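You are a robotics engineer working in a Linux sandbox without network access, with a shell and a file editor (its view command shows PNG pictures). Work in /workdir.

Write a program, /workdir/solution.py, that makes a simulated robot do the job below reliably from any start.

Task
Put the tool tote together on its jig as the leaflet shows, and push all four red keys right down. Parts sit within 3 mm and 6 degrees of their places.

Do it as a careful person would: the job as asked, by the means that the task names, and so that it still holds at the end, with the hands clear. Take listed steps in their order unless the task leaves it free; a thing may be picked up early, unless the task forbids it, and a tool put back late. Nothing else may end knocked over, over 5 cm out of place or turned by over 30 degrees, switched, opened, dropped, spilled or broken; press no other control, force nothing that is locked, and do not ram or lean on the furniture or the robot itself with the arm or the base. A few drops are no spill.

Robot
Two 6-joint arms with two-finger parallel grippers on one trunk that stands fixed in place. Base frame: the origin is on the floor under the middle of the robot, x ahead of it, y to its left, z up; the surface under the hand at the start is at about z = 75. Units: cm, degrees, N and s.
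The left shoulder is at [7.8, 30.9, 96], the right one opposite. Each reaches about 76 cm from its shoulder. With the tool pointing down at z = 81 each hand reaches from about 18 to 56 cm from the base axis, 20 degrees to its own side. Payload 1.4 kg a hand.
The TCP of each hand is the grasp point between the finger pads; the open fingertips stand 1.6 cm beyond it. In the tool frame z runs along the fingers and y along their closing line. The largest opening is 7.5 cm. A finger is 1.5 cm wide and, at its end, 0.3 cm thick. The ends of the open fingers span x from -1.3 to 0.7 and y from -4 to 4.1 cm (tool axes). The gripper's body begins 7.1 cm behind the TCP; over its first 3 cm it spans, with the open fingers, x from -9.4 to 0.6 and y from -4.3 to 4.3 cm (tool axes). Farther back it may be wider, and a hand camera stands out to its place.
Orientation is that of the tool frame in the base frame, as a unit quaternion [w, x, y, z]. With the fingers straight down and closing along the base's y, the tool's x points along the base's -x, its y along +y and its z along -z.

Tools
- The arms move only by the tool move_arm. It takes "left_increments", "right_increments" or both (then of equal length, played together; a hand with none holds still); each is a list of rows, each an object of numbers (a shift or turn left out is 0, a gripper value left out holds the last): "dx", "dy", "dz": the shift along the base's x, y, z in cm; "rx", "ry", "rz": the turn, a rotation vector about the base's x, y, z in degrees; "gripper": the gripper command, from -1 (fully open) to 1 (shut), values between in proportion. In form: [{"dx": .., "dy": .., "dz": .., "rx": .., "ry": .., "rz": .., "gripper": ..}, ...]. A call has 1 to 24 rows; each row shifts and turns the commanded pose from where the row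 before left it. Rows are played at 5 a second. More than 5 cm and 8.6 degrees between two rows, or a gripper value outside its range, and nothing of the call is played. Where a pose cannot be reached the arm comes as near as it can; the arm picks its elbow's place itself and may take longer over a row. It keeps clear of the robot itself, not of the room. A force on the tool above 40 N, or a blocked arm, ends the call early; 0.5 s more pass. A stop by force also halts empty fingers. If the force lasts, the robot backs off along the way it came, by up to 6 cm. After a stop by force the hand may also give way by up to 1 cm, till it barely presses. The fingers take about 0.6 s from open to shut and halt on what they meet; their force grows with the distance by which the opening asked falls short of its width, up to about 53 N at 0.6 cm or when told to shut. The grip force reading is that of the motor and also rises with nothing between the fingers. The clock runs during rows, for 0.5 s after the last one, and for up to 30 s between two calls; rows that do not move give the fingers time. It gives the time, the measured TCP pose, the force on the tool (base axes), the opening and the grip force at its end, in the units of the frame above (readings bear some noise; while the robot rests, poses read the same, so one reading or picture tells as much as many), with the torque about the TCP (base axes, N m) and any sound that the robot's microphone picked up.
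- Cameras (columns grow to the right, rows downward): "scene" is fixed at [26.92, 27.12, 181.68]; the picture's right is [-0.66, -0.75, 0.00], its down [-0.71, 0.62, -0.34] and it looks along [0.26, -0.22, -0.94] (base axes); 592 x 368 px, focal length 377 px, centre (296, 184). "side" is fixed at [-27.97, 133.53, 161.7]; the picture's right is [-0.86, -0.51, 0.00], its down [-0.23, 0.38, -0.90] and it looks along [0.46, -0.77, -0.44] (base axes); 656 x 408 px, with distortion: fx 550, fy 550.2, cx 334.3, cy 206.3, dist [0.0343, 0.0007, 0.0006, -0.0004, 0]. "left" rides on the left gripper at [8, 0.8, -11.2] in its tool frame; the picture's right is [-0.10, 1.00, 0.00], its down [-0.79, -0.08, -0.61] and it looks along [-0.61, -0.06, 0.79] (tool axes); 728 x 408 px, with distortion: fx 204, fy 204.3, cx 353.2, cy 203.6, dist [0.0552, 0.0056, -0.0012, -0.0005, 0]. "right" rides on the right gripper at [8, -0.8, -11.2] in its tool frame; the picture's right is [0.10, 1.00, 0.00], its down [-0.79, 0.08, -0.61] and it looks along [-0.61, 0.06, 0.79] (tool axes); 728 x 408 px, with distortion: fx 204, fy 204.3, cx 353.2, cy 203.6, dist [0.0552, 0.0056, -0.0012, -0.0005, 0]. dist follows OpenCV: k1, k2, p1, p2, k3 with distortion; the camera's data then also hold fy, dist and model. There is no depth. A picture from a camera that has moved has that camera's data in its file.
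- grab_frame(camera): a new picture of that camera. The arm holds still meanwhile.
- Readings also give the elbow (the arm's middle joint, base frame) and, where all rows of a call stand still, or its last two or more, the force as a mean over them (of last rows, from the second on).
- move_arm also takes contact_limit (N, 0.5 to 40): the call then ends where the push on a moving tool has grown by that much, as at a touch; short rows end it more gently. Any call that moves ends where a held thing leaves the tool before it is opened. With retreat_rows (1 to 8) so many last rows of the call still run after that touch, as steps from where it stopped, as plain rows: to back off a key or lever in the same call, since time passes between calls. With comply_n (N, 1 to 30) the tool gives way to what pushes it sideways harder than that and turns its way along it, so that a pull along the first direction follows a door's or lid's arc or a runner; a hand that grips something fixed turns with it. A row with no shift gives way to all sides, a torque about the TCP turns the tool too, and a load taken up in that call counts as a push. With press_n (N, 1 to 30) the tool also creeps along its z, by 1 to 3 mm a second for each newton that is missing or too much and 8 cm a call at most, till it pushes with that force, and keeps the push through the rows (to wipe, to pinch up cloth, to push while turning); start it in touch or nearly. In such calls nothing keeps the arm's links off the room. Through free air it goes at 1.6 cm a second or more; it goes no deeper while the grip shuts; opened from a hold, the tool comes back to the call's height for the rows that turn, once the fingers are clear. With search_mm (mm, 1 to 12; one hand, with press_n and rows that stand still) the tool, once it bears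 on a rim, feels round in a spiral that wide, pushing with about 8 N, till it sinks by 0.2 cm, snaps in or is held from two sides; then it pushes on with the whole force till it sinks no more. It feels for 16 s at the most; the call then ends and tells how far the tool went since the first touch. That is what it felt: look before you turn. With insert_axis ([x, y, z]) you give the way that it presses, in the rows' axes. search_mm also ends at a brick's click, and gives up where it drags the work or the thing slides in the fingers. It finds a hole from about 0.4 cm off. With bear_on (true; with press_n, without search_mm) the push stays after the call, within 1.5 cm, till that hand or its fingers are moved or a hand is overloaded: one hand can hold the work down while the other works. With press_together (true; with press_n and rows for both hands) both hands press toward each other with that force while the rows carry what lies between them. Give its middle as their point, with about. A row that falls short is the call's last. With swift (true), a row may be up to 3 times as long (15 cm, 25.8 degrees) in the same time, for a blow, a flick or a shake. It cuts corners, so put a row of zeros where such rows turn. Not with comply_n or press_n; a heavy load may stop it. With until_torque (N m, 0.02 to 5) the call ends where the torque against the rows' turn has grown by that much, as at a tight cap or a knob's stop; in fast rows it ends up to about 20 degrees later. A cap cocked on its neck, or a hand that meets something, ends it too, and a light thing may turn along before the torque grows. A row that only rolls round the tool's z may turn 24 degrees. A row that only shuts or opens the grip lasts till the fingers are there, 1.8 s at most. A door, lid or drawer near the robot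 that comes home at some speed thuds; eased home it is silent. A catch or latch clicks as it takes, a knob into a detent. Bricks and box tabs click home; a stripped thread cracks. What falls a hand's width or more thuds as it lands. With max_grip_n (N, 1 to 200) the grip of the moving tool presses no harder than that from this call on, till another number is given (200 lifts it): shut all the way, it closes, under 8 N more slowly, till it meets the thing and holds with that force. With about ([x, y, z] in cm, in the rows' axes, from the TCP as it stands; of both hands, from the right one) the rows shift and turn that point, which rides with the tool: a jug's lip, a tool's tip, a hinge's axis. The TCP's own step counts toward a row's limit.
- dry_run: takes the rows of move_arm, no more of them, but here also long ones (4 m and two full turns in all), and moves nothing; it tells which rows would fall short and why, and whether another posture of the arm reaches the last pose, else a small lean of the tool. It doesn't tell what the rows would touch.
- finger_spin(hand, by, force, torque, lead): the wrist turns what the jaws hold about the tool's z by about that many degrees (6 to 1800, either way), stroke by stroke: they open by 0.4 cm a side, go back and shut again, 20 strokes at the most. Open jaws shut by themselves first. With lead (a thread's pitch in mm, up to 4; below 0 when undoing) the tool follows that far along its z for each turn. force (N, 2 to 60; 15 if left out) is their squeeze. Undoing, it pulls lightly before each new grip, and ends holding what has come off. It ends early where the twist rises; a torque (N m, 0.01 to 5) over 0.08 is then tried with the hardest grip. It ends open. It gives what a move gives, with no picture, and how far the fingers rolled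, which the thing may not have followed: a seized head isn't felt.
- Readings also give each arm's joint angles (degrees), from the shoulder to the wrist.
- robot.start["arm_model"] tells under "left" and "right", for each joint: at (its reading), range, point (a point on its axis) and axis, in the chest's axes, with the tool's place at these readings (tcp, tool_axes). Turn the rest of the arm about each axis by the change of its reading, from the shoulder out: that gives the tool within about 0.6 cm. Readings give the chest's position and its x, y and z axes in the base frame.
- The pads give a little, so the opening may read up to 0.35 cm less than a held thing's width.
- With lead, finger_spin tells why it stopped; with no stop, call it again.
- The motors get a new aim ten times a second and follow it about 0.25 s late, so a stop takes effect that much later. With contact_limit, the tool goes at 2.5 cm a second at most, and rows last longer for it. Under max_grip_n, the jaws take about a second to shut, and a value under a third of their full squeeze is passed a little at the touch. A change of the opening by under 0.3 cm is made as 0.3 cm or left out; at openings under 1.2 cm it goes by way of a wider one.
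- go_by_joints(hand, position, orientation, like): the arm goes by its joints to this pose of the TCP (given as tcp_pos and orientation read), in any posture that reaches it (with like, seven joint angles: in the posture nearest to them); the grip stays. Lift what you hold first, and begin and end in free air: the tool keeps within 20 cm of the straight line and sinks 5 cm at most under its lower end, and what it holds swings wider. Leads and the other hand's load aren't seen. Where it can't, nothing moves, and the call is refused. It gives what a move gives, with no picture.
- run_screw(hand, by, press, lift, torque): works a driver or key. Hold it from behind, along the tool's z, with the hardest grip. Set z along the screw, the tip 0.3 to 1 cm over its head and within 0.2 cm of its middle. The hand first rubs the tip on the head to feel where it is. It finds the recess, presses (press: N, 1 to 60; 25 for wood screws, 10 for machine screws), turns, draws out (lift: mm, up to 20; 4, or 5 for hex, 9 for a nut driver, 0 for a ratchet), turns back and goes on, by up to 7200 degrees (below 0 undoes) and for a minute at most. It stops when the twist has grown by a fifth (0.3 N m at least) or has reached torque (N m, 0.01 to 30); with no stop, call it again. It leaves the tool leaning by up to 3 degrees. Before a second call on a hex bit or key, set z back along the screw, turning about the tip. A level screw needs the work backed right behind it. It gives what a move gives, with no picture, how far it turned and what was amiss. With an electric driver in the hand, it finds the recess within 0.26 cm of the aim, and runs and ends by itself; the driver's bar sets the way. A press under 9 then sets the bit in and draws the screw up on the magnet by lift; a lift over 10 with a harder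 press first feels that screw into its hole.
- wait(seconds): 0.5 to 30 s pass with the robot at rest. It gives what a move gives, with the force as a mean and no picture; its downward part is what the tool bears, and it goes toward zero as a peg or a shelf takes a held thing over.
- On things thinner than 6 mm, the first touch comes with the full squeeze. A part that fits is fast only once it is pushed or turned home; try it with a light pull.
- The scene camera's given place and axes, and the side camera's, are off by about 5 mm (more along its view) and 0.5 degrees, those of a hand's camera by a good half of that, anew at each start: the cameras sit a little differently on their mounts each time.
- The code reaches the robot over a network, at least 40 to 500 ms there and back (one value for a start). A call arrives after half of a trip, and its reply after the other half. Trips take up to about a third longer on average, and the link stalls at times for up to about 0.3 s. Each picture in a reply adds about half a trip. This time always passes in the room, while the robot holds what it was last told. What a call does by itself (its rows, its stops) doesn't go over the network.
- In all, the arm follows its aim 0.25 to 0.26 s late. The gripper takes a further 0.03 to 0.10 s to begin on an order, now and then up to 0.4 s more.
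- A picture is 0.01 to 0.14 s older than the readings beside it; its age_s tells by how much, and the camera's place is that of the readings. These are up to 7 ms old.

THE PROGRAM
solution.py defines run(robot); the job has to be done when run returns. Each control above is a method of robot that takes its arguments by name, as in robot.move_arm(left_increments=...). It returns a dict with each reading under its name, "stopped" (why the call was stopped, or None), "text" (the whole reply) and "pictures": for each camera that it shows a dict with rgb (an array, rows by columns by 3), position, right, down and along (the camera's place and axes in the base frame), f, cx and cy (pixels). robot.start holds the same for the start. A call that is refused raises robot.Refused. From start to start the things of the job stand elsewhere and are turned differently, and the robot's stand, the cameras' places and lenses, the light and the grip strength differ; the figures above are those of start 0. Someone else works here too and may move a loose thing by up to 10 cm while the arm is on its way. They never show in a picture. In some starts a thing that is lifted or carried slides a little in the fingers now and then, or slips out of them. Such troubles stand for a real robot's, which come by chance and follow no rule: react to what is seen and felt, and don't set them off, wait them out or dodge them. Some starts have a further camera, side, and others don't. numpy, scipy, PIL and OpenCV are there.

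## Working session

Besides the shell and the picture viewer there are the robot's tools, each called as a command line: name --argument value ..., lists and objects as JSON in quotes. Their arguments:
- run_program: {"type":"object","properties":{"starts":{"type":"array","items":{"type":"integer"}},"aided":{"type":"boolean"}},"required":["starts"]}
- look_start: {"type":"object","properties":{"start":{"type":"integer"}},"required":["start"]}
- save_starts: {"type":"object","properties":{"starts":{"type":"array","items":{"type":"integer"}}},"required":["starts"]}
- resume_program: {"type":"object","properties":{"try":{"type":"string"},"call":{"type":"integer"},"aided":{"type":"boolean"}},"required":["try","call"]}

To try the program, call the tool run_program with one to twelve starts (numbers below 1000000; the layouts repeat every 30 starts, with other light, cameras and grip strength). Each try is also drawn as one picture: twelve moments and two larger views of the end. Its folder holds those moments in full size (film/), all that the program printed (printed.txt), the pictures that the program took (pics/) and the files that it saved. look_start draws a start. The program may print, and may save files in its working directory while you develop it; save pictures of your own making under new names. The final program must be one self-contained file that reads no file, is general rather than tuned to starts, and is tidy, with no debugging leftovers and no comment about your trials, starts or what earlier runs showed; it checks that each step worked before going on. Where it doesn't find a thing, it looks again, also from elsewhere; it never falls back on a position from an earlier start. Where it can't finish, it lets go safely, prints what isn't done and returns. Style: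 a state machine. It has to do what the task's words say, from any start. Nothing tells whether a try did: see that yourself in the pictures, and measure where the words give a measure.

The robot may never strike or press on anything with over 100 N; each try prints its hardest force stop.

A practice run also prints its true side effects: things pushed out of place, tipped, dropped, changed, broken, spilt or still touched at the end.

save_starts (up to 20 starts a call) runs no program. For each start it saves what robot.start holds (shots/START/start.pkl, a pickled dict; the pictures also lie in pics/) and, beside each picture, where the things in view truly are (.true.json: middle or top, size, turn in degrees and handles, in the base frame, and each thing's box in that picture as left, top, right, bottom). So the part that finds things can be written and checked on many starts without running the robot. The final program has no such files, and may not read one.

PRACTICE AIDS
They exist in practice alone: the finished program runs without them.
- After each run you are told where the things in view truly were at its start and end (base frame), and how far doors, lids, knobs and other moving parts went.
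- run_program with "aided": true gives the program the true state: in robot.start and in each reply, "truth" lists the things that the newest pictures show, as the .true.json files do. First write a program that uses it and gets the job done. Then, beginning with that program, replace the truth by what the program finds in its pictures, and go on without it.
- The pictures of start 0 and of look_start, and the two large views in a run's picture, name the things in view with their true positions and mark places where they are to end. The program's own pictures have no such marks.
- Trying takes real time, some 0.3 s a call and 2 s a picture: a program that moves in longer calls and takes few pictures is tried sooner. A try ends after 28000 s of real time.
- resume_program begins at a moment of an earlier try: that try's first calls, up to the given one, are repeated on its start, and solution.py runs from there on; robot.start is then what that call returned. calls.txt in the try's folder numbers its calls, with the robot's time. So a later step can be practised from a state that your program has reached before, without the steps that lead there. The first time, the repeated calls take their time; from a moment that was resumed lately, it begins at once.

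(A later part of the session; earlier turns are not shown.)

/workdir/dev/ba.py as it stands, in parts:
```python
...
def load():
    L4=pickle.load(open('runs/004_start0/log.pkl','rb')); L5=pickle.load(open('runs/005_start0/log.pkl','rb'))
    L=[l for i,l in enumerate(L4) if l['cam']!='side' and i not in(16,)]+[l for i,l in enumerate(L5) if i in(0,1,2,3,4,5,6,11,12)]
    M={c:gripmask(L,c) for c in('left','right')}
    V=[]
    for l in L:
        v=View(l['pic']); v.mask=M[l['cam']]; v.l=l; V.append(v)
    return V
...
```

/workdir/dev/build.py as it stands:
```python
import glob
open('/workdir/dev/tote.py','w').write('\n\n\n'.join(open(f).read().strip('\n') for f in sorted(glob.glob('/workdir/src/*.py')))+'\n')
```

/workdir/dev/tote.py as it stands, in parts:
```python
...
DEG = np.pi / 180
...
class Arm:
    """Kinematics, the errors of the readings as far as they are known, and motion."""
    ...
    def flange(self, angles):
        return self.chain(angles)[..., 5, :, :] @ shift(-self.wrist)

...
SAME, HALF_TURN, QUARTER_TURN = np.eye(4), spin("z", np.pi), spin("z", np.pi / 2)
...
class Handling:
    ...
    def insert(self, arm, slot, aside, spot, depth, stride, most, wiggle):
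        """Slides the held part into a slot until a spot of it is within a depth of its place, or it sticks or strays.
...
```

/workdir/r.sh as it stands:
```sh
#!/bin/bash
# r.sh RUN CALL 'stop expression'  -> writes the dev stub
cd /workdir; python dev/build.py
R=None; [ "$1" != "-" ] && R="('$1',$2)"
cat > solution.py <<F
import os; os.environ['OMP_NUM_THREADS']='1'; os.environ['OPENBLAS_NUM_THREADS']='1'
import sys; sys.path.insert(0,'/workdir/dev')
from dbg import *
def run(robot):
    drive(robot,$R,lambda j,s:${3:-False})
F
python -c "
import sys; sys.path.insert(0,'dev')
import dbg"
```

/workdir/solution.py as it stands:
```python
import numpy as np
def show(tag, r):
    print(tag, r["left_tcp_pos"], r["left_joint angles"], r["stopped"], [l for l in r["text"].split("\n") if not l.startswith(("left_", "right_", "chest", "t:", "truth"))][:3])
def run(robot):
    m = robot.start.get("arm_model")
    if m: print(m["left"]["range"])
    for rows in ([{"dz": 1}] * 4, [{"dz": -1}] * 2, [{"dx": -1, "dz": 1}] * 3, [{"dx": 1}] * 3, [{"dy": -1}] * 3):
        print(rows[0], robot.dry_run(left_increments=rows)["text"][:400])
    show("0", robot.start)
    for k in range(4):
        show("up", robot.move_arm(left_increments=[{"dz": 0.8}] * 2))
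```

resume_program --try "070_start98" --call 464 --aided true

```text
start 98: the program ran to its end; ended at 783 s after 9 calls; force stops 0; side effects: none; picture: runs/072_start98/film.png
truly, at the start (base frame, cm): tote end middle [56.5, -29.2, 83.4], turned -90.0 degrees; tote handle middle [45.1, 37.2, 76.9], turned -176.0 degrees; tote end middle [56.5, 15.2, 83.4], turned 90.0 degrees; tenon key middle [45.7, 24.7, 76.8], turned 108.0 degrees; tote side middle [51.5, -37.0, 78.6], turned 0.0 degrees; tenon key middle [54.8, 18.8, 76.8], turned -29.0 degrees; tote side middle [51.5, -43.0, 78.6], turned 180.0 degrees; tenon key middle [47.6, 15.7, 76.8], turned 15.0 degrees; tote divider middle [56.5, 22.0, 78.5], turned 0.0 degrees; tenon key middle [36.5, 9.5, 76.8], turned -88.0 degrees; tote divider middle [56.5, 27.5, 78.5], turned 0.0 degrees; tote bottom middle [51.5, -7.0, 78.7], turned -90.0 degrees; tool tote jig board middle [49.0, -7.0, 77.2], turned -90.0 degrees
truly, at the end (base frame, cm): tote end middle [51.5, -17.8, 83.4], turned -90.0 degrees; tote handle middle [45.1, 37.2, 76.9], turned -176.0 degrees; tote end middle [51.4, 3.8, 83.4], turned 90.0 degrees; tenon key middle [45.7, 24.7, 76.8], turned 108.0 degrees; tote side middle [46.4, -6.9, 82.4], turned 90.0 degrees; tenon key middle [54.8, 18.8, 76.8], turned -29.0 degrees; tote side middle [56.4, -6.9, 82.4], turned -90.0 degrees; tenon key middle [51.5, -19.2, 79.7], turned 90.0 degrees; tote divider middle [51.4, -10.4, 82.3], turned 0.0 degrees; tenon key middle [51.4, 5.2, 79.7], turned -90.0 degrees; tote divider middle [56.5, 27.5, 78.5], turned 0.0 degrees; tote bottom middle [51.4, -7.0, 78.7], turned -90.0 degrees; tool tote jig board middle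 [49.0, -7.0, 77.2], turned -90.0 degrees; tool tote leaflet middle [86.8, 4.9, 88.3], turned -92.0 degrees
[[-148.0, 173.0], [-88.0, 118.0], [0.0, 0.0], [2.0, 175.0], [-88.0, 88.0], [2.0, 178.0], [-118.0, 118.0]]
{'dz': 1} every row is in reach
{'dz': -1} every row is in reach
{'dx': -1, 'dz': 1} every row is in reach
{'dx': 1} every row is in reach
{'dy': -1} every row is in reach
0 [49.86, -10.47, 86.81] [49.9, 53.8, 0.0, 61.2, 26.7, 125.5, 37.2] None ["left joints allow a turn about the tool's z of: [160.0, -80.0]"]
up [49.88, -10.45, 88.32] [49.9, 53.2, 0.0, 58.9, 29.8, 125.5, 37.2] None ["left joints allow a turn about the tool's z of: [160.0, -80.0]"]
up [49.97, -10.45, 90.02] [49.8, 52.5, 0.0, 56.2, 32.9, 125.5, 37.1] None ["left joints allow a turn about the tool's z of: [160.0, -80.0]"]
up [49.78, -10.33, 91.47] [49.9, 51.8, 0.0, 54.2, 35.8, 125.5, 37.1] None ["left joints allow a turn about the tool's z of: [160.0, -80.0]"]
up [49.88, -10.45, 93.54] [49.9, 51.8, 0.0, 49.8, 39.9, 125.5, 37.1] None ["left joints allow a turn about the tool's z of: [160.0, -80.0]"]
```

```bash
cd /workdir && cat > dev/lag.py <<'E'
import os; os.environ['OMP_NUM_THREADS']='1'
import sys,glob,pickle; sys.path.insert(0,'dev')
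import numpy as np, dbg
from tote import *
np.set_printoptions(precision=2,suppress=True,linewidth=220)
class R: start=pickle.load(open('shots/0/start.pkl','rb'))
A={n:Arm(R,n,SAME,0) for n in ('left','right')}
def recs(d):
    f=open(d+'/K.pkl','rb'); out=[]
    while True:
        try: out.append(pickle.load(f))
        except EOFError: return out
if __name__=='__main__':
  for d in sorted(sum((glob.glob(f'runs/{r}*') for r in sys.argv[1:]),[])):
    if not os.path.exists(d+'/K.pkl'): continue
    K=recs(d); prev={}
    for i,(name,ang,aim,F,T,side,bias,held,a,path) in enumerate(K):
        arm=A[name]; touching=bool(a and a[0])
        miss=arm.flange(ang)[:3,3]-arm.flange(path[-1])[:3,3]
        if not touching and np.linalg.norm(miss)>1.1:
            print(d[5:],i,name,'miss',miss,'at',arm.flange(ang)[:3,3],'bias',bias/DEG,'prev',prev.get(name),'held',held)
        prev[name]=(touching,held)
E
python dev/lag.py 055 058 064 065 | cut -c1-230
```

```text
065_start87 151 right miss [0.71 0.06 1.46] at [59.11  2.86 94.62] bias [ 0.1  -0.08  0.67 -0.3  -0.04  0.  ] prev (False, 'side') held side
```

```bash
cd /workdir && ./r.sh - - "j.slot.label=='left key of the handle'" && sync
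```

```text
(no output)
```

run_program --starts '[93,96,98]' --aided true

```text
start 93: the program ran to its end; ended at 1093 s after 667 calls; force stops 0; side effects: none; picture: runs/073_start93/film.png
truly, at the start (base frame, cm): tote end middle [56.5, -19.2, 83.4], turned -90.0 degrees; tote handle middle [50.5, 44.0, 76.9], turned 0.0 degrees; tote end middle [56.5, 25.2, 83.4], turned 90.0 degrees; tenon key middle [49.2, 36.4, 76.8], turned -32.0 degrees; tote side middle [51.5, -27.0, 78.6], turned 0.0 degrees; tenon key middle [33.7, 32.0, 76.8], turned 166.0 degrees; tote side middle [51.5, -33.0, 78.6], turned 180.0 degrees; tenon key middle [31.3, 26.8, 76.8], turned 0.0 degrees; tote divider middle [56.5, 32.0, 78.5], turned 0.0 degrees; tenon key middle [41.4, 13.9, 76.8], turned -65.0 degrees; tote divider middle [56.5, 37.5, 78.5], turned 0.0 degrees
truly, at the end (base frame, cm): tote end middle [51.4, -7.9, 83.4], turned -90.0 degrees; tote handle middle [51.4, 2.9, 88.3], turned -90.0 degrees; tote end middle [51.4, 13.5, 83.4], turned 90.0 degrees; tenon key middle [49.2, 36.4, 76.8], turned -32.0 degrees; tote side middle [46.4, 2.8, 82.4], turned 90.0 degrees; tenon key middle [33.7, 32.0, 76.8], turned 165.0 degrees; tote side middle [56.4, 2.8, 82.4], turned -90.0 degrees; tenon key middle [51.4, -9.3, 79.7], turned 90.0 degrees; tote divider middle [51.4, -0.8, 82.3], turned 0.0 degrees; tenon key middle [51.5, 15.1, 79.7], turned -90.0 degrees; tote divider middle [51.5, 6.2, 82.3], turned 0.0 degrees; tote bottom middle [51.4, 2.9, 78.7], turned -90.0 degrees; tool tote jig board middle [49.0, 3.0, 77.2], turned -90.0 degrees; tool tote leaflet middle [84.1, 20.4, 88.3], turned -100.0 degrees
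right divider, fit_divider: the divider does not go in

start 96: the program ran to its end; ended at 1077 s after 641 calls; force stops 0; side effects: none; picture: runs/073_start96/film.png
truly, at the start (base frame, cm): tote end middle [56.5, -34.2, 83.4], turned -90.0 degrees; tote handle middle [52.8, 34.2, 76.9], turned 151.0 degrees; tote end middle [56.5, 10.2, 83.4], turned 90.0 degrees; tenon key middle [35.6, 23.9, 76.8], turned 58.0 degrees; tote side middle [51.5, -42.0, 78.6], turned 0.0 degrees; tenon key middle [41.5, 16.9, 78.9], turned -90.0 degrees; tote side middle [51.5, -48.0, 78.6], turned 180.0 degrees; tenon key middle [37.7, 13.6, 76.8], turned -139.0 degrees; tote divider middle [56.5, 17.0, 78.5], turned 0.0 degrees; tenon key middle [33.4, -2.3, 76.8], turned -117.0 degrees; tote divider middle [56.5, 22.5, 78.5], turned 0.0 degrees; tote bottom middle [51.5, -12.0, 78.7], turned -90.0 degrees; tool tote jig board middle [49.0, -12.0, 77.2], turned -90.0 degrees
truly, at the end (base frame, cm): tote end middle [51.4, -22.9, 83.4], turned -90.0 degrees; tote handle middle [51.5, -12.1, 88.3], turned 90.0 degrees; tote end middle [51.6, -1.3, 83.4], turned 90.0 degrees; tenon key middle [51.6, 0.1, 79.7], turned -90.0 degrees; tote side middle [46.5, -12.2, 82.4], turned 90.0 degrees; tenon key middle [41.5, 16.9, 78.9], turned -90.0 degrees; tote side middle [56.5, -12.2, 82.4], turned -90.0 degrees; tenon key middle [37.7, 13.6, 76.8], turned -139.0 degrees; tote divider middle [51.5, -15.7, 82.3], turned 0.0 degrees; tenon key middle [51.4, -24.3, 79.7], turned 90.0 degrees; tote divider middle [51.5, -8.7, 82.3], turned 0.0 degrees; tote bottom middle [51.5, -12.1, 78.7], turned -90.0 degrees; tool tote jig board middle [49.0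, -12.0, 77.2], turned -90.0 degrees; tool tote leaflet middle [82.7, 4.4, 88.3], turned -89.0 degrees

start 98: the program ran to its end; ended at 1047 s after 635 calls; force stops 0; side effects: none; picture: runs/073_start98/film.png
truly, at the start (base frame, cm): tote end middle [56.5, -29.2, 83.4], turned -90.0 degrees; tote handle middle [45.1, 37.2, 76.9], turned -176.0 degrees; tote end middle [56.5, 15.2, 83.4], turned 90.0 degrees; tenon key middle [45.7, 24.7, 76.8], turned 108.0 degrees; tote side middle [51.5, -37.0, 78.6], turned 0.0 degrees; tenon key middle [54.8, 18.8, 76.8], turned -29.0 degrees; tote side middle [51.5, -43.0, 78.6], turned 180.0 degrees; tenon key middle [47.6, 15.7, 76.8], turned 15.0 degrees; tote divider middle [56.5, 22.0, 78.5], turned 0.0 degrees; tenon key middle [36.5, 9.5, 76.8], turned -88.0 degrees; tote divider middle [56.5, 27.5, 78.5], turned 0.0 degrees; tote bottom middle [51.5, -7.0, 78.7], turned -90.0 degrees; tool tote jig board middle [49.0, -7.0, 77.2], turned -90.0 degrees
truly, at the end (base frame, cm): tote end middle [51.6, -17.8, 83.4], turned -90.0 degrees; tote handle middle [51.6, -7.2, 88.3], turned 90.0 degrees; tote end middle [51.5, 3.7, 83.4], turned 90.0 degrees; tenon key middle [45.7, 24.7, 76.8], turned 108.0 degrees; tote side middle [46.5, -7.2, 82.4], turned 90.0 degrees; tenon key middle [54.8, 18.8, 76.8], turned -29.0 degrees; tote side middle [56.6, -7.1, 82.4], turned -90.0 degrees; tenon key middle [51.6, -19.2, 79.7], turned 90.0 degrees; tote divider middle [51.6, -10.7, 82.3], turned 0.0 degrees; tenon key middle [51.5, 5.2, 79.7], turned -90.0 degrees; tote divider middle [51.5, -3.7, 82.3], turned 0.0 degrees; tote bottom middle [51.5, -7.0, 78.7], turned -90.0 degrees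; tool tote jig board middle [49.0, -7.0, 77.2], turned -90.0 degrees; tool tote leaflet middle [86.8, 4.9, 88.3], turned -92.0 degrees
```

```bash
cd /workdir && python dev/lag.py 073 | cut -c1-230; for s in 96 98; do echo "--- $s"; awk '/== fit_divider right/,/== check_fit right/' runs/073_start$s/log.txt | grep -v " look " | cut -c1-200; done
```

```text
--- 96
[420] == fit_divider right divider t=733
[423]  travel r (-12.33 -17.41 17.08) miss (-0.27 0.18 -0.10 | 0.1 0.7 0.3) room 9
[423]  observer (-16.69 -14.46 29.49)
[424]  recapture right divider False 0.65 0
[425]  watch divider at (-0.05 0.20 6.17 | 0.6 0.3 -0.4) inhand (-0.13 -0.02 -0.10 | -0.2 0.2 0.4) true(0.0 -3.4 12.3 y0 t0) est-true(-0.11 0.02 0.07)
[426]  slide l  to (-2.80 -3.56 13.73) miss (0.04 -0.05 0.28 | -0.1 -0.0 -0.2) F [  6. -10.   0.]
[427]  slide l  to (-2.80 -3.56 13.73) miss (0.03 -0.05 -0.04 | 0.2 -0.0 -0.0) F [ 4. -7.  1.]
[429]  watch divider at (-0.02 0.11 5.45 | 0.1 0.1 -0.2) inhand (-0.13 -0.02 -0.12 | -0.2 0.3 0.6) true(0.0 -3.5 11.6 y1 t1) est-true(-0.08 0.08 0.05)
[430]  slide l  to (-2.78 -3.56 13.72) miss (-0.01 -0.01 -0.23 | 0.0 -0.1 -0.1) F [-4.  6. -2.]
[431]  slide l  to (-2.78 -3.56 13.72) miss (0.04 0.05 0.17 | 0.0 0.2 -0.1) F [ 2. -1. -1.]
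[432]  slide l  to (-2.78 -3.56 13.72) miss (-0.07 -0.05 -0.18 | -0.2 -0.1 0.1) F [-7. 11. -2.]
[433]  slide l  to (-2.78 -3.56 13.72) miss (0.01 0.03 0.08 | 0.0 -0.1 0.1) F [ 2. -2.  0.]
[435]  watch divider at (-0.08 -0.17 5.36 | -0.2 0.3 -0.3) inhand (-0.14 -0.02 -0.15 | -0.2 0.6 0.7) true(0.0 -3.7 11.5 y0 t1) est-true(-0.14 0.01 0.06)
[436]  slide l  to (-2.77 -3.56 13.69) miss (0.09 0.01 0.36 | -0.2 -0.0 -0.2) F [ 2. -3. -0.]
[437]  slide l  to (-2.77 -3.56 13.69) miss (0.05 0.05 -0.09 | -0.0 -0.2 0.4) F [-0.  1. -1.]
[438]  slide l  to (-2.77 -3.56 13.69) miss (0.16 0.11 -0.14 | 0.1 0.1 0.1) F [-6. 11. -0.]
[439]  slide l  to (-2.77 -3.56 13.69) miss (-0.17 0.02 -0.03 | 0.4 0.5 -0.1) F [-0. -3.  0.]
[440]  slide l  to (-2.77 -3.56 13.69) miss (-0.13 -0.08 0.04 | 0.1 -0.1 -0.1) F [-7. 11. -1.]
[442]  watch divider at (0.05 -0.02 5.46 | -0.1 0.1 -0.3) inhand (-0.13 -0.02 -0.15 | -0.2 0.5 0.8) true(0.1 -3.6 11.6 y1 t1) est-true(-0.11 0.06 0.06)
[443]  stroke f [-0. -0. -0.]  to (0.00 0.00 5.06 |  at (0.07 -0.09 5.14 | -0.3 -0.2 0.2) F [ 2. -3.  1.]
[444]  stroke f [-0. -0. -0.]  to (0.00 0.00 4.74 |  at (0.13 -0.13 5.09 | -0.3 -0.4 0.2) F [ 2. -2.  1.]
[445]  stroke f [-0. -0. -1.] W to (-0.06 0.06 4.69 | at (-0.25 0.08 4.57 | 0.2 0.5 -0.2) F [ 3. -7.  0.]
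[446]  stroke f [-0. -0. -0.]  to (0.00 0.00 4.17 |  at (-0.13 0.02 4.34 | 0.4 0.1 -0.1) F [-4.  5. -1.]
[447]  stroke f [-0. -0. -0.]  to (0.00 0.00 4.05 |  at (-0.13 0.01 4.30 | 0.4 0.1 -0.1) F [-1.  0. -0.]
[448]  stroke f [-0. -0. -1.] W to (0.07 -0.01 4.05 | at (-0.33 0.15 3.35 | 0.9 0.8 -0.3) F [ 2. -6. -1.]
[450]  watch divider at (-0.24 0.27 3.25 | 1.1 0.5 -0.3) inhand (-0.15 -0.03 -0.13 | -0.2 0.2 0.8) true(-0.1 -3.4 9.4 y1 t0) est-true(-0.18 0.12 0.05)
[451]  stroke f [-0. -0. -0.]  to (0.00 0.00 2.65 |  at (-0.08 0.17 2.65 | 0.4 0.1 0.1) F [-5.  6. -2.]
[452]  stroke f [-0. -0. -0.]  to (0.00 0.00 2.05 |  at (-0.06 0.10 2.20 | 0.1 0.1 -0.0) F [-1. -1.  1.]
[453]  stroke f [-0. -0. -0.]  to (0.00 0.00 1.60 |  at (-0.10 0.12 1.67 | 0.3 0.0 0.1) F [-2.  1. -0.]
[454]  stroke f [-0. -0. -0.]  to (0.00 0.00 1.07 |  at (-0.07 0.07 1.27 | 0.2 0.0 0.2) F [-0.  1. -0.]
[455]  stroke f [-0. -0. -0.]  to (0.00 0.00 0.67 |  at (-0.04 0.08 0.80 | 0.5 0.2 0.1) F [-0.  0. -0.]
[456]  stroke f [-0. -0. -0.]  to (0.00 0.00 0.20 |  at (-0.06 0.05 0.14 | 0.4 0.1 0.0) F [ 1. -2.  0.]
[457]  stroke f [-0. -0. -0.]  to (0.00 0.00 -0.05 | at (-0.05 0.07 0.10 | 0.4 0.1 0.0) F [-0.  1.  0.]
[459]  watch divider at (-0.01 0.05 0.14 | 0.4 -0.3 -0.0) inhand (-0.17 -0.03 -0.16 | -0.3 -0.1 0.8) true(0.1 -3.5 6.2 y1 t1) est-true(-0.18 0.02 0.14)
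[459] == release right divider t=783
[460]  grip l 1.91 -> 1.89
[462]  recapture left divider True 0.90 3
[463]  recapture right divider True 0.80 4
[463] == check_fit right divider t=789 (-0.00 -0.03 0.36 | 1.1 -0.6 0.6) true(0.1 -3.5 6.2 y1 t0) est-true(-0.13 -0.08 0.36)
--- 98
[423] == fit_divider right divider t=715
[426]  travel r (-10.84 -18.63 17.07) miss (0.17 0.02 -0.06 | -0.1 0.5 0.0) room 30
[426]  observer (-20.20 -14.49 26.12)
[427]  recapture right divider False 0.49 0
[428]  watch divider at (-0.12 0.00 6.28 | -0.2 -0.6 -0.2) inhand (0.08 0.01 -0.05 | -0.2 -0.1 -0.3) true(-0.1 -3.6 12.4 y-1 t0) est-true(0.03 0.09 0.08)
[429]  slide l  to (-0.48 -3.53 13.61) miss (0.16 -0.18 0.31 | -0.3 -0.3 -0.1) F [ 1. -3.  1.]
[430]  slide l  to (-0.48 -3.53 13.61) miss (0.08 -0.20 0.28 | -0.3 -0.2 -0.1) F [-3.  3. -2.]
[431]  slide l  to (-0.48 -3.53 13.61) miss (0.06 -0.10 0.19 | -0.3 -0.2 -0.1) F [ 0.  0. -0.]
[432]  slide l  to (-0.48 -3.53 13.61) miss (0.00 -0.10 0.01 | -0.3 -0.3 -0.1) F [-7.  8. -2.]
[433]  slide l  to (-0.48 -3.53 13.61) miss (0.02 0.01 0.15 | -0.2 -0.3 0.2) F [-1.  2. -0.]
[434]  recapture right divider False 0.57 0
[435]  watch divider at (-0.09 -0.04 5.29 | 0.1 0.0 -0.1) inhand (0.08 0.02 -0.08 | -0.3 -0.4 -0.5) true(0.0 -3.6 11.4 y-1 t1) est-true(-0.02 0.04 0.09)
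[436]  stroke f [-0. -0. -0.]  to (0.00 0.00 4.89 |  at (0.04 0.01 5.01 | 0.1 -0.2 -0.2) F [-2.  1. -1.]
[437]  stroke f [-0. -0. -0.]  to (0.00 0.00 4.61 |  at (0.09 -0.06 4.97 | -0.2 -0.5 0.2) F [ 2. -2.  3.]
[438]  stroke f [-0. -0. -1.] W to (-0.05 0.03 4.57 | at (-0.11 0.02 4.25 | 0.4 0.1 -0.0) F [ 0. -1.  0.]
[439]  stroke f [-0. -0. -0.]  to (0.00 0.00 4.05 |  at (-0.05 0.01 4.02 | 0.2 0.0 0.1) F [ 1. -1.  1.]
[440]  recapture right divider False 0.57 0
[441]  watch divider at (-0.02 0.03 4.07 | 0.3 0.2 0.0) inhand (-0.00 0.02 -0.09 | -0.4 -0.3 -0.4) true(0.1 -3.6 10.1 y-1 t1) est-true(-0.04 0.09 0.17)
[442]  stroke f [-0. -0. -0.]  to (0.00 0.00 3.47 |  at (0.02 -0.00 3.23 | 0.2 -0.1 -0.1) F [ 2. -2.  0.]
[443]  stroke f [-0. -0. -0.]  to (0.00 0.00 2.63 |  at (-0.07 0.02 2.28 | -0.0 0.2 0.1) F [-1.  2. -0.]
[444]  stroke f [-0. -0. -0.]  to (0.00 0.00 1.68 |  at (0.07 0.06 1.61 | 0.2 -0.1 -0.1) F [-1.  0.  2.]
[445]  stroke f [-0. -0. -0.]  to (0.00 0.00 1.01 |  at (-0.00 0.00 0.69 | 0.2 0.2 0.2) F [-2.  3. -1.]
[446]  stroke f [-0. -0. -0.]  to (0.00 0.00 0.09 |  at (0.10 0.08 0.12 | 0.2 -0.2 0.1) F [-1.  1.  1.]
[447]  stroke f [-0. -0. -0.]  to (0.00 0.00 -0.05 | at (0.03 0.03 0.12 | 0.2 -0.2 -0.1) F [-1.  1.  1.]
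[448]  stroke f [-0. -0. -1.] W to (0.00 0.00 -0.05 | at (-0.03 0.00 0.11 | 0.2 -0.2 0.0) F [ 2. -3.  2.]
[449]  stroke f [-0. -0. -2.] W to (0.00 0.00 -0.05 | at (0.06 0.03 0.08 | 0.5 -0.2 0.0) F [-1.  2.  1.]
[450]  recapture right divider True 0.54 0
[451]  watch divider at (0.35 0.01 0.01 | 0.4 -2.2 0.1) inhand (-0.05 0.02 0.12 | -0.4 -2.3 -0.5) true(0.1 -3.6 6.2 y-1 t1) est-true(0.23 0.04 0.01)
[451] == release right divider t=754
[452]  grip l 1.9 -> 1.89
[454]  recapture left divider False 0.44 3
[455]  recapture right divider False 0.49 3
[455] == check_fit right divider t=759 (0.07 -0.04 -0.03 | -0.1 -0.2 -0.2) true(0.1 -3.5 6.2 y-1 t0) est-true(-0.03 -0.04 -0.03)
```

```bash
cd /workdir && cat > solution.py <<'E'
import numpy as np
def show(tag, r):
    print(tag, r["left_tcp_pos"], r["left_orientation"], r["left_joint angles"], r["left_force"], r["left_width"], r["stopped"], [l for l in r["text"].split("\n") if not l.startswith(("left", "right_", "chest", "t:", "truth"))][:3])
def run(robot):
    show("0", robot.start)
    show("open", robot.move_arm(left_increments=[{"gripper": 0.5}]))
    show("up8", robot.move_arm(left_increments=[{"dz": 1}] * 8))
    show("down1", robot.move_arm(left_increments=[{"dz": -0.5}] * 2))
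E
sync
```

```text
(no output)
```

resume_program --try "070_start98" --call 457 --aided true

```text
start 98: the program ran to its end; ended at 766 s after 3 calls; force stops 0; side effects: none; picture: runs/074_start98/film.png
truly, at the start (base frame, cm): tote end middle [56.5, -29.2, 83.4], turned -90.0 degrees; tote handle middle [45.1, 37.2, 76.9], turned -176.0 degrees; tote end middle [56.5, 15.2, 83.4], turned 90.0 degrees; tenon key middle [45.7, 24.7, 76.8], turned 108.0 degrees; tote side middle [51.5, -37.0, 78.6], turned 0.0 degrees; tenon key middle [54.8, 18.8, 76.8], turned -29.0 degrees; tote side middle [51.5, -43.0, 78.6], turned 180.0 degrees; tenon key middle [47.6, 15.7, 76.8], turned 15.0 degrees; tote divider middle [56.5, 22.0, 78.5], turned 0.0 degrees; tenon key middle [36.5, 9.5, 76.8], turned -88.0 degrees; tote divider middle [56.5, 27.5, 78.5], turned 0.0 degrees; tote bottom middle [51.5, -7.0, 78.7], turned -90.0 degrees; tool tote jig board middle [49.0, -7.0, 77.2], turned -90.0 degrees
truly, at the end (base frame, cm): tote end middle [51.5, -17.8, 83.4], turned -90.0 degrees; tote handle middle [45.1, 37.2, 76.9], turned -176.0 degrees; tote end middle [51.3, 3.7, 83.4], turned 90.0 degrees; tenon key middle [45.7, 24.7, 76.8], turned 108.0 degrees; tote side middle [46.4, -7.1, 82.4], turned 90.0 degrees; tenon key middle [54.8, 18.8, 76.8], turned -29.0 degrees; tote side middle [56.4, -7.2, 82.4], turned -90.0 degrees; tenon key middle [51.5, -19.2, 79.7], turned 90.0 degrees; tote divider middle [51.5, -10.6, 82.3], turned -1.0 degrees; tenon key middle [51.4, 5.2, 79.7], turned -90.0 degrees; tote divider middle [56.5, 27.5, 78.5], turned 0.0 degrees; tote bottom middle [51.4, -7.0, 78.7], turned -90.0 degrees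; tool tote jig board middle [49.0, -7.0, 77.2], turned -90.0 degrees; tool tote leaflet middle [86.8, 4.9, 88.3], turned -92.0 degrees
0 [50.41, -11.33, 85.07] [0.427, 0.001, 0.904, -0.008] [50.1, 57.5, 0.0, 58.7, 25.2, 125.6, 37.1] [-0.5, 1.3, 1.2] 0.7 None []
open [50.42, -11.36, 84.97] [0.429, 0.003, 0.903, -0.009] [50.1, 57.4, 0.0, 59.0, 24.6, 125.6, 36.8] [0.7, -1.7, -0.1] 1.89 None []
up8 [50.38, -11.22, 92.26] [0.425, 0.005, 0.905, -0.006] [50.0, 55.4, 0.0, 45.8, 40.4, 125.5, 36.8] [0.6, 0.6, -0.3] 1.89 None []
down1 [50.37, -11.31, 91.59] [0.425, 0.004, 0.905, -0.006] [50.1, 55.5, 0.0, 47.2, 38.9, 125.5, 36.8] [-5.7, 8.0, -1.2] 1.89 None []
```

resume_program --try "070_start98" --call 460 --aided true

```text
start 98: the program ran to its end; ended at 777 s after 3 calls; force stops 0; side effects: none; picture: runs/075_start98/film.png
truly, at the start (base frame, cm): tote end middle [56.5, -29.2, 83.4], turned -90.0 degrees; tote handle middle [45.1, 37.2, 76.9], turned -176.0 degrees; tote end middle [56.5, 15.2, 83.4], turned 90.0 degrees; tenon key middle [45.7, 24.7, 76.8], turned 108.0 degrees; tote side middle [51.5, -37.0, 78.6], turned 0.0 degrees; tenon key middle [54.8, 18.8, 76.8], turned -29.0 degrees; tote side middle [51.5, -43.0, 78.6], turned 180.0 degrees; tenon key middle [47.6, 15.7, 76.8], turned 15.0 degrees; tote divider middle [56.5, 22.0, 78.5], turned 0.0 degrees; tenon key middle [36.5, 9.5, 76.8], turned -88.0 degrees; tote divider middle [56.5, 27.5, 78.5], turned 0.0 degrees; tote bottom middle [51.5, -7.0, 78.7], turned -90.0 degrees; tool tote jig board middle [49.0, -7.0, 77.2], turned -90.0 degrees
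truly, at the end (base frame, cm): tote end middle [51.5, -17.8, 83.4], turned -90.0 degrees; tote handle middle [45.1, 37.2, 76.9], turned -176.0 degrees; tote end middle [51.4, 3.9, 83.4], turned 90.0 degrees; tenon key middle [45.7, 24.7, 76.8], turned 108.0 degrees; tote side middle [46.4, -6.8, 82.4], turned 91.0 degrees; tenon key middle [54.8, 18.8, 76.8], turned -29.0 degrees; tote side middle [56.4, -6.9, 82.4], turned -90.0 degrees; tenon key middle [51.5, -19.2, 79.7], turned 90.0 degrees; tote divider middle [51.4, -10.3, 82.3], turned 0.0 degrees; tenon key middle [51.4, 5.2, 79.7], turned -90.0 degrees; tote divider middle [56.5, 27.5, 78.5], turned 0.0 degrees; tote bottom middle [51.4, -7.0, 78.7], turned -90.0 degrees; tool tote jig board middle [49.0, -7.0, 77.2], turned -90.0 degrees; tool tote leaflet middle [86.8, 4.9, 88.3], turned -92.0 degrees
0 [50.42, -11.2, 85.0] [0.425, 0.001, 0.905, -0.009] [49.9, 57.4, 0.0, 58.9, 25.3, 125.4, 37.1] [2.7, -3.2, 3.4] 0.7 None []
open [50.48, -11.14, 85.07] [0.427, -0.001, 0.904, -0.007] [49.9, 57.3, 0.0, 58.8, 25.3, 125.6, 37.2] [-1.3, 0.9, -0.8] 1.89 None []
up8 [49.54, -10.37, 90.32] [0.423, 0.002, 0.906, -0.006] [50.1, 51.6, 0.0, 57.1, 33.3, 125.4, 37.3] [7.1, -8.2, 0.4] 1.89 None []
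down1 [49.6, -10.54, 90.12] [0.426, 0.0, 0.905, -0.009] [50.1, 51.7, 0.0, 57.7, 32.1, 125.5, 37.3] [-0.6, 2.4, 0.5] 1.89 None []
```

resume_program --try "070_start98" --call 463 --aided true

```text
start 98: the program ran to its end; ended at 779 s after 3 calls; force stops 0; side effects: none; picture: runs/076_start98/film.png
truly, at the start (base frame, cm): tote end middle [56.5, -29.2, 83.4], turned -90.0 degrees; tote handle middle [45.1, 37.2, 76.9], turned -176.0 degrees; tote end middle [56.5, 15.2, 83.4], turned 90.0 degrees; tenon key middle [45.7, 24.7, 76.8], turned 108.0 degrees; tote side middle [51.5, -37.0, 78.6], turned 0.0 degrees; tenon key middle [54.8, 18.8, 76.8], turned -29.0 degrees; tote side middle [51.5, -43.0, 78.6], turned 180.0 degrees; tenon key middle [47.6, 15.7, 76.8], turned 15.0 degrees; tote divider middle [56.5, 22.0, 78.5], turned 0.0 degrees; tenon key middle [36.5, 9.5, 76.8], turned -88.0 degrees; tote divider middle [56.5, 27.5, 78.5], turned 0.0 degrees; tote bottom middle [51.5, -7.0, 78.7], turned -90.0 degrees; tool tote jig board middle [49.0, -7.0, 77.2], turned -90.0 degrees
truly, at the end (base frame, cm): tote end middle [51.5, -17.8, 83.4], turned -90.0 degrees; tote handle middle [45.1, 37.2, 76.9], turned -176.0 degrees; tote end middle [51.4, 3.9, 83.4], turned 90.0 degrees; tenon key middle [45.7, 24.7, 76.8], turned 108.0 degrees; tote side middle [46.4, -6.8, 82.4], turned 90.0 degrees; tenon key middle [54.8, 18.8, 76.8], turned -29.0 degrees; tote side middle [56.4, -6.9, 82.4], turned -90.0 degrees; tenon key middle [51.5, -19.2, 79.7], turned 90.0 degrees; tote divider middle [51.4, -10.4, 82.3], turned 0.0 degrees; tenon key middle [51.4, 5.2, 79.7], turned -90.0 degrees; tote divider middle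 [56.5, 27.5, 78.5], turned 0.0 degrees; tote bottom middle [51.4, -7.0, 78.7], turned -90.0 degrees; tool tote jig board middle [49.0, -7.0, 77.2], turned -90.0 degrees; tool tote leaflet middle [86.8, 4.9, 88.3], turned -92.0 degrees
0 [50.43, -11.2, 85.11] [0.427, 0.0, 0.904, -0.007] [50.0, 57.3, 0.0, 58.8, 25.3, 125.7, 37.2] [-0.8, 1.9, 0.3] 1.89 None []
open [50.43, -11.2, 85.11] [0.427, 0.0, 0.904, -0.007] [50.0, 57.3, 0.0, 58.8, 25.3, 125.7, 37.2] [-0.7, 0.4, -0.7] 1.89 None []
up8 [49.61, -10.33, 90.38] [0.422, 0.002, 0.907, -0.007] [50.0, 51.6, 0.0, 56.9, 33.5, 125.3, 37.2] [1.1, -0.2, -1.0] 1.89 None []
down1 [49.69, -10.5, 90.07] [0.425, 0.0, 0.905, -0.01] [50.0, 51.7, 0.0, 57.7, 32.0, 125.3, 37.2] [0.9, -0.1, 0.0] 1.89 None []
```

```bash
cd /workdir && cat > solution.py <<'E'
def show(tag, r):
    print(tag, r["left_tcp_pos"], r["stopped"], [l for l in r["text"].split("\n") if not l.startswith(("left_", "right_", "chest", "t:", "truth"))][:3])
def run(robot):
    show("0", robot.start)
    print(robot.dry_run(left_increments=[{}])["text"])
    show("still", robot.move_arm(left_increments=[{}]))
    show("down", robot.move_arm(left_increments=[{"dz": -0.3}]))
    show("up8", robot.move_arm(left_increments=[{"dz": 1}] * 8))
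E
sync
```

```text
(no output)
```

resume_program --try "070_start98" --call 463 --aided true

```text
start 98: the program ran to its end; ended at 779 s after 4 calls; force stops 0; side effects: none; picture: runs/077_start98/film.png
truly, at the start (base frame, cm): tote end middle [56.5, -29.2, 83.4], turned -90.0 degrees; tote handle middle [45.1, 37.2, 76.9], turned -176.0 degrees; tote end middle [56.5, 15.2, 83.4], turned 90.0 degrees; tenon key middle [45.7, 24.7, 76.8], turned 108.0 degrees; tote side middle [51.5, -37.0, 78.6], turned 0.0 degrees; tenon key middle [54.8, 18.8, 76.8], turned -29.0 degrees; tote side middle [51.5, -43.0, 78.6], turned 180.0 degrees; tenon key middle [47.6, 15.7, 76.8], turned 15.0 degrees; tote divider middle [56.5, 22.0, 78.5], turned 0.0 degrees; tenon key middle [36.5, 9.5, 76.8], turned -88.0 degrees; tote divider middle [56.5, 27.5, 78.5], turned 0.0 degrees; tote bottom middle [51.5, -7.0, 78.7], turned -90.0 degrees; tool tote jig board middle [49.0, -7.0, 77.2], turned -90.0 degrees
truly, at the end (base frame, cm): tote end middle [51.5, -17.8, 83.4], turned -90.0 degrees; tote handle middle [45.1, 37.2, 76.9], turned -176.0 degrees; tote end middle [51.4, 3.9, 83.4], turned 90.0 degrees; tenon key middle [45.7, 24.7, 76.8], turned 108.0 degrees; tote side middle [46.4, -6.8, 82.4], turned 90.0 degrees; tenon key middle [54.8, 18.8, 76.8], turned -29.0 degrees; tote side middle [56.4, -6.9, 82.4], turned -90.0 degrees; tenon key middle [51.5, -19.2, 79.7], turned 90.0 degrees; tote divider middle [51.4, -10.3, 82.3], turned 0.0 degrees; tenon key middle [51.4, 5.2, 79.7], turned -90.0 degrees; tote divider middle [56.5, 27.5, 78.5], turned 0.0 degrees; tote bottom middle [51.4, -7.0, 78.7], turned -90.0 degrees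; tool tote jig board middle [49.0, -7.0, 77.2], turned -90.0 degrees; tool tote leaflet middle [86.8, 4.9, 88.3], turned -92.0 degrees
0 [50.43, -11.2, 85.11] None ["left hand out of reach, approached as far as the arm can: row 1 (row 1: the arm can't take that pose from this posture; short by 0.0 cm and 4.0 degrees)", "left joints allow a turn about the tool's z of: [50.0, -80.0]"]
every row is in reach
still [50.43, -11.2, 85.11] None ["left joints allow a turn about the tool's z of: [50.0, -80.0]"]
down [50.12, -10.85, 83.56] None ["left joints allow a turn about the tool's z of: [30.0, -80.0]"]
up8 [49.55, -10.36, 90.05] None ["left joints allow a turn about the tool's z of: [160.0, -80.0]"]
```

```bash
cd /workdir; grep -h "out of reach\|commanded pose" runs/*/log.txt runs/*/printed.txt 2>/dev/null | sed 's/^\[[0-9]*\] //' | sed 's/[0-9.]\+/N/g' | cut -c1-330 | sort | uniq -c | sort -rn | head -30; grep -l "out of reach" runs/*/log.txt
cat > solution.py <<'E'
def show(tag, r):
    print(tag, r["t"], r["left_tcp_pos"], r["left_orientation"], r["left_width"], r["stopped"], [l for l in r["text"].split("\n") if not l.startswith(("left_", "right_", "chest", "t:", "truth", "left joints"))][:3])
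    return r
def run(robot):
    r = show("0", robot.start)
    try:
        r = show("gbj", robot.go_by_joints(hand="left", position=r["left_tcp_pos"], orientation=r["left_orientation"], like=r["left_joint angles"]))
    except robot.Refused as e:
        print("refused", e)
    r = show("up4", robot.move_arm(left_increments=[{"dz": 1}] * 4))
    r = show("up4", robot.move_arm(left_increments=[{"dz": 1}] * 4))
    for k in range(2):
        r = show("gbj", robot.go_by_joints(hand="left", position=r["left_tcp_pos"], orientation=r["left_orientation"], like=r["left_joint angles"]))
    r = show("up8", robot.move_arm(left_increments=[{"dz": 1}] * 8))
    r = show("far", robot.move_arm(left_increments=[{"dx": 2, "dz": 0.5}] * 14))
    r = show("still", robot.move_arm(left_increments=[{}]))
    r = show("back", robot.move_arm(left_increments=[{"dx": -2}] * 3))
    r = show("back", robot.move_arm(left_increments=[{"dx": -2}] * 5))
    r = show("back", robot.move_arm(left_increments=[{"dx": -2}] * 5))
E
sync
```

```text
     29 !! None ['left hand out of reach, approached as far as the arm can: row N (row N: the arm would meet the other arm; short by N cm and N degrees)', "left joints allow a turn about the tool's z of: [N, -N]"]
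     10 right key of the handle, recover: the left arm was stopped: out of reach
     10 ## right key of the handle, recover: the left arm was stopped: out of reach
      9 right key of the bottom, recover: the left arm was stopped: out of reach
      9 ## right key of the bottom, recover: the left arm was stopped: out of reach
      9 !! stopped in row N (right hand): the force on the tool passed its limit at N N (the readings are from after the stop); the commanded pose is now the measured one ["right joints allow a turn about the tool's z of: [N, -N]", 'stops so far: N, the hardest at N N', 'stopped in row N (right hand): the force on the tool passed its li
      8 right end, relay: the right arm was stopped: stopped in row N (right hand): the force on the tool passed its limit at N N (the readings are from after the stop); the commanded pose is now the measured one
      8 ## right end, relay: the right arm was stopped: stopped in row N (right hand): the force on the tool passed its limit at N N (the readings are from after the stop); the commanded pose is now the measured one
      6 !! None ['right hand out of reach, approached as far as the arm can: row N (row N: the arm would meet the other arm; short by N cm and N degrees)', "right joints allow a turn about the tool's z of: [N, N]"]
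      5 right divider, check_fit: the left arm was stopped: out of reach
      3 right key of the bottom, fetch: the right arm was stopped: out of reach
      3 ## right key of the bottom, fetch: the right arm was stopped: out of reach
      3 !! stopped in row N (right hand): the held thing left the tool; the commanded pose is now the measured one ["right joints allow a turn about the tool's z of: [N, -N]", 'stopped in row N (right hand): the held thing left the tool; the commanded pose is now the measured one']
      3 !! stopped in row N (right hand): the arm was blocked; the commanded pose is now the measured one ["right joints allow a turn about the tool's z of: [N, -N]", 'stops so far: N', 'stopped in row N (right hand): the arm was blocked; the commanded pose is now the measured one']
      3 !! stopped in row N (left hand): the held thing left the tool; the commanded pose is now the measured one ["left joints allow a turn about the tool's z of: [N, -N]", 'stopped in row N (left hand): the held thing left the tool; the commanded pose is now the measured one']
      3 !! None ['right hand out of reach, approached as far as the arm can: row N (row N: the arm would meet the other arm; short by N cm and N degrees)', "right joints allow a turn about the tool's z of: [N, -N]"]
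      2 toteNSetback: the right arm was stopped: out of reach
      2 right key of the handle, fit_key: the right arm was stopped: out of reach
      2 right key of the bottom, seat_key: the right arm was stopped: out of reach
      2 right end, carry_over: the right arm was stopped: stopped in row N (right hand): the arm was blocked; the commanded pose is now the measured one
      2 left key of the handle, seat_key: the left arm was stopped: out of reach
      2 ## right key of the handle, fit_key: the right arm was stopped: out of reach
      2 ## right key of the bottom, seat_key: the right arm was stopped: out of reach
      2 ## right end, carry_over: the right arm was stopped: stopped in row N (right hand): the arm was blocked; the commanded pose is now the measured one
      2 ## left key of the handle, seat_key: the left arm was stopped: out of reach
      2 !! stopped in row N (left hand): the force on the tool passed its limit at N N (the readings are from after the stop); the commanded pose is now the measured one ["left joints allow a turn about the tool's z of: [N, -N]", 'stops so far: N, the hardest at N N', 'stopped in row N (left hand): the force on the tool passed its limit
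      2 !! None ["right hand out of reach, approached as far as the arm can: row N (row N: the arm would meet the robot's body; short by N cm and N degrees)", "right joints allow a turn about the tool's z of: [N, N]"]
      2 !! None ["right hand out of reach, approached as far as the arm can: row N (row N: the arm would meet the robot's body; short by N cm and N degrees)", "right joints allow a turn about the tool's z of: [N, -N]"]
      1 right key of the handle, seat_key: the right arm was stopped: out of reach
      1 right key of the handle, fetch: the right arm was stopped: out of reach
runs/014_start0/log.txt
runs/022_start1/log.txt
runs/024_start1/log.txt
runs/024_start2/log.txt
runs/024_start25/log.txt
runs/024_start3/log.txt
runs/030_start5/log.txt
runs/039_start19/log.txt
runs/043_start11/log.txt
runs/044_start14/log.txt
runs/044_start17/log.txt
runs/047_start16/log.txt
```

resume_program --try "070_start98" --call 463 --aided true

```text
start 98: the program ran to its end; ended at 790 s after 11 calls; force stops 0; side effects: none; picture: runs/078_start98/film.png
truly, at the start (base frame, cm): tote end middle [56.5, -29.2, 83.4], turned -90.0 degrees; tote handle middle [45.1, 37.2, 76.9], turned -176.0 degrees; tote end middle [56.5, 15.2, 83.4], turned 90.0 degrees; tenon key middle [45.7, 24.7, 76.8], turned 108.0 degrees; tote side middle [51.5, -37.0, 78.6], turned 0.0 degrees; tenon key middle [54.8, 18.8, 76.8], turned -29.0 degrees; tote side middle [51.5, -43.0, 78.6], turned 180.0 degrees; tenon key middle [47.6, 15.7, 76.8], turned 15.0 degrees; tote divider middle [56.5, 22.0, 78.5], turned 0.0 degrees; tenon key middle [36.5, 9.5, 76.8], turned -88.0 degrees; tote divider middle [56.5, 27.5, 78.5], turned 0.0 degrees; tote bottom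 middle [51.5, -7.0, 78.7], turned -90.0 degrees; tool tote jig board middle [49.0, -7.0, 77.2], turned -90.0 degrees
truly, at the end (base frame, cm): tote end middle [51.5, -17.8, 83.4], turned -90.0 degrees; tote handle middle [45.1, 37.2, 76.9], turned -176.0 degrees; tote end middle [51.4, 3.7, 83.4], turned 90.0 degrees; tenon key middle [45.7, 24.7, 76.8], turned 108.0 degrees; tote side middle [46.4, -7.1, 82.4], turned 91.0 degrees; tenon key middle [54.8, 18.8, 76.8], turned -29.0 degrees; tote side middle [56.5, -7.1, 82.4], turned -90.0 degrees; tenon key middle [51.5, -19.2, 79.7], turned 90.0 degrees; tote divider middle [51.5, -10.6, 82.3], turned 0.0 degrees; tenon key middle [51.4, 5.2, 79.7], turned -90.0 degrees; tote divider middle [56.5, 27.5, 78.5], turned 0.0 degrees; tote bottom middle [51.4, -7.0, 78.7], turned -90.0 degrees; tool tote jig board middle [49.0, -7.0, 77.2], turned -90.0 degrees
0 774.5 [50.43, -11.2, 85.11] [0.427, 0.0, 0.904, -0.007] 1.89 None ["left hand out of reach, approached as far as the arm can: row 1 (row 1: the arm can't take that pose from this posture; short by 0.0 cm and 4.0 degrees)"]
gbj 775.5 [50.43, -11.21, 85.15] [0.427, 0.0, 0.904, -0.007] 1.89 None []
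up4 777.2 [50.62, -11.05, 88.7] [0.424, 0.0, 0.906, -0.004] 1.89 None []
up4 778.8 [50.57, -11.09, 92.96] [0.426, -0.001, 0.905, -0.005] 1.89 None []
gbj 779.8 [50.55, -11.1, 92.88] [0.426, -0.001, 0.905, -0.005] 1.89 None []
gbj 780.8 [50.54, -11.11, 92.84] [0.426, 0.0, 0.905, -0.006] 1.89 None []
up8 782.8 [50.59, -11.06, 97.88] [0.428, -0.001, 0.904, -0.008] 1.89 None ["left hand out of reach, approached as far as the arm can: row 6 (row 6: the arm can't take that pose from this posture; short by 1.1 cm and 0.0 degrees)"]
far 783.8 [50.66, -10.95, 98.14] [0.429, -0.002, 0.903, -0.008] 1.89 None ["left hand out of reach, approached as far as the arm can: row 1 (row 1: the arm can't take that pose from this posture; short by 1.8 cm and 0.0 degrees)"]
still 784.8 [50.65, -10.96, 98.17] [0.429, -0.002, 0.903, -0.009] 1.89 None []
back 786.1 [44.93, -10.89, 97.32] [0.423, 0.003, 0.906, -0.003] 1.89 None []
back 787.9 [34.74, -11.17, 97.64] [0.425, 0.001, 0.905, -0.006] 1.89 None []
back 789.7 [24.83, -11.12, 97.87] [0.424, 0.001, 0.906, -0.005] 1.89 None []
```

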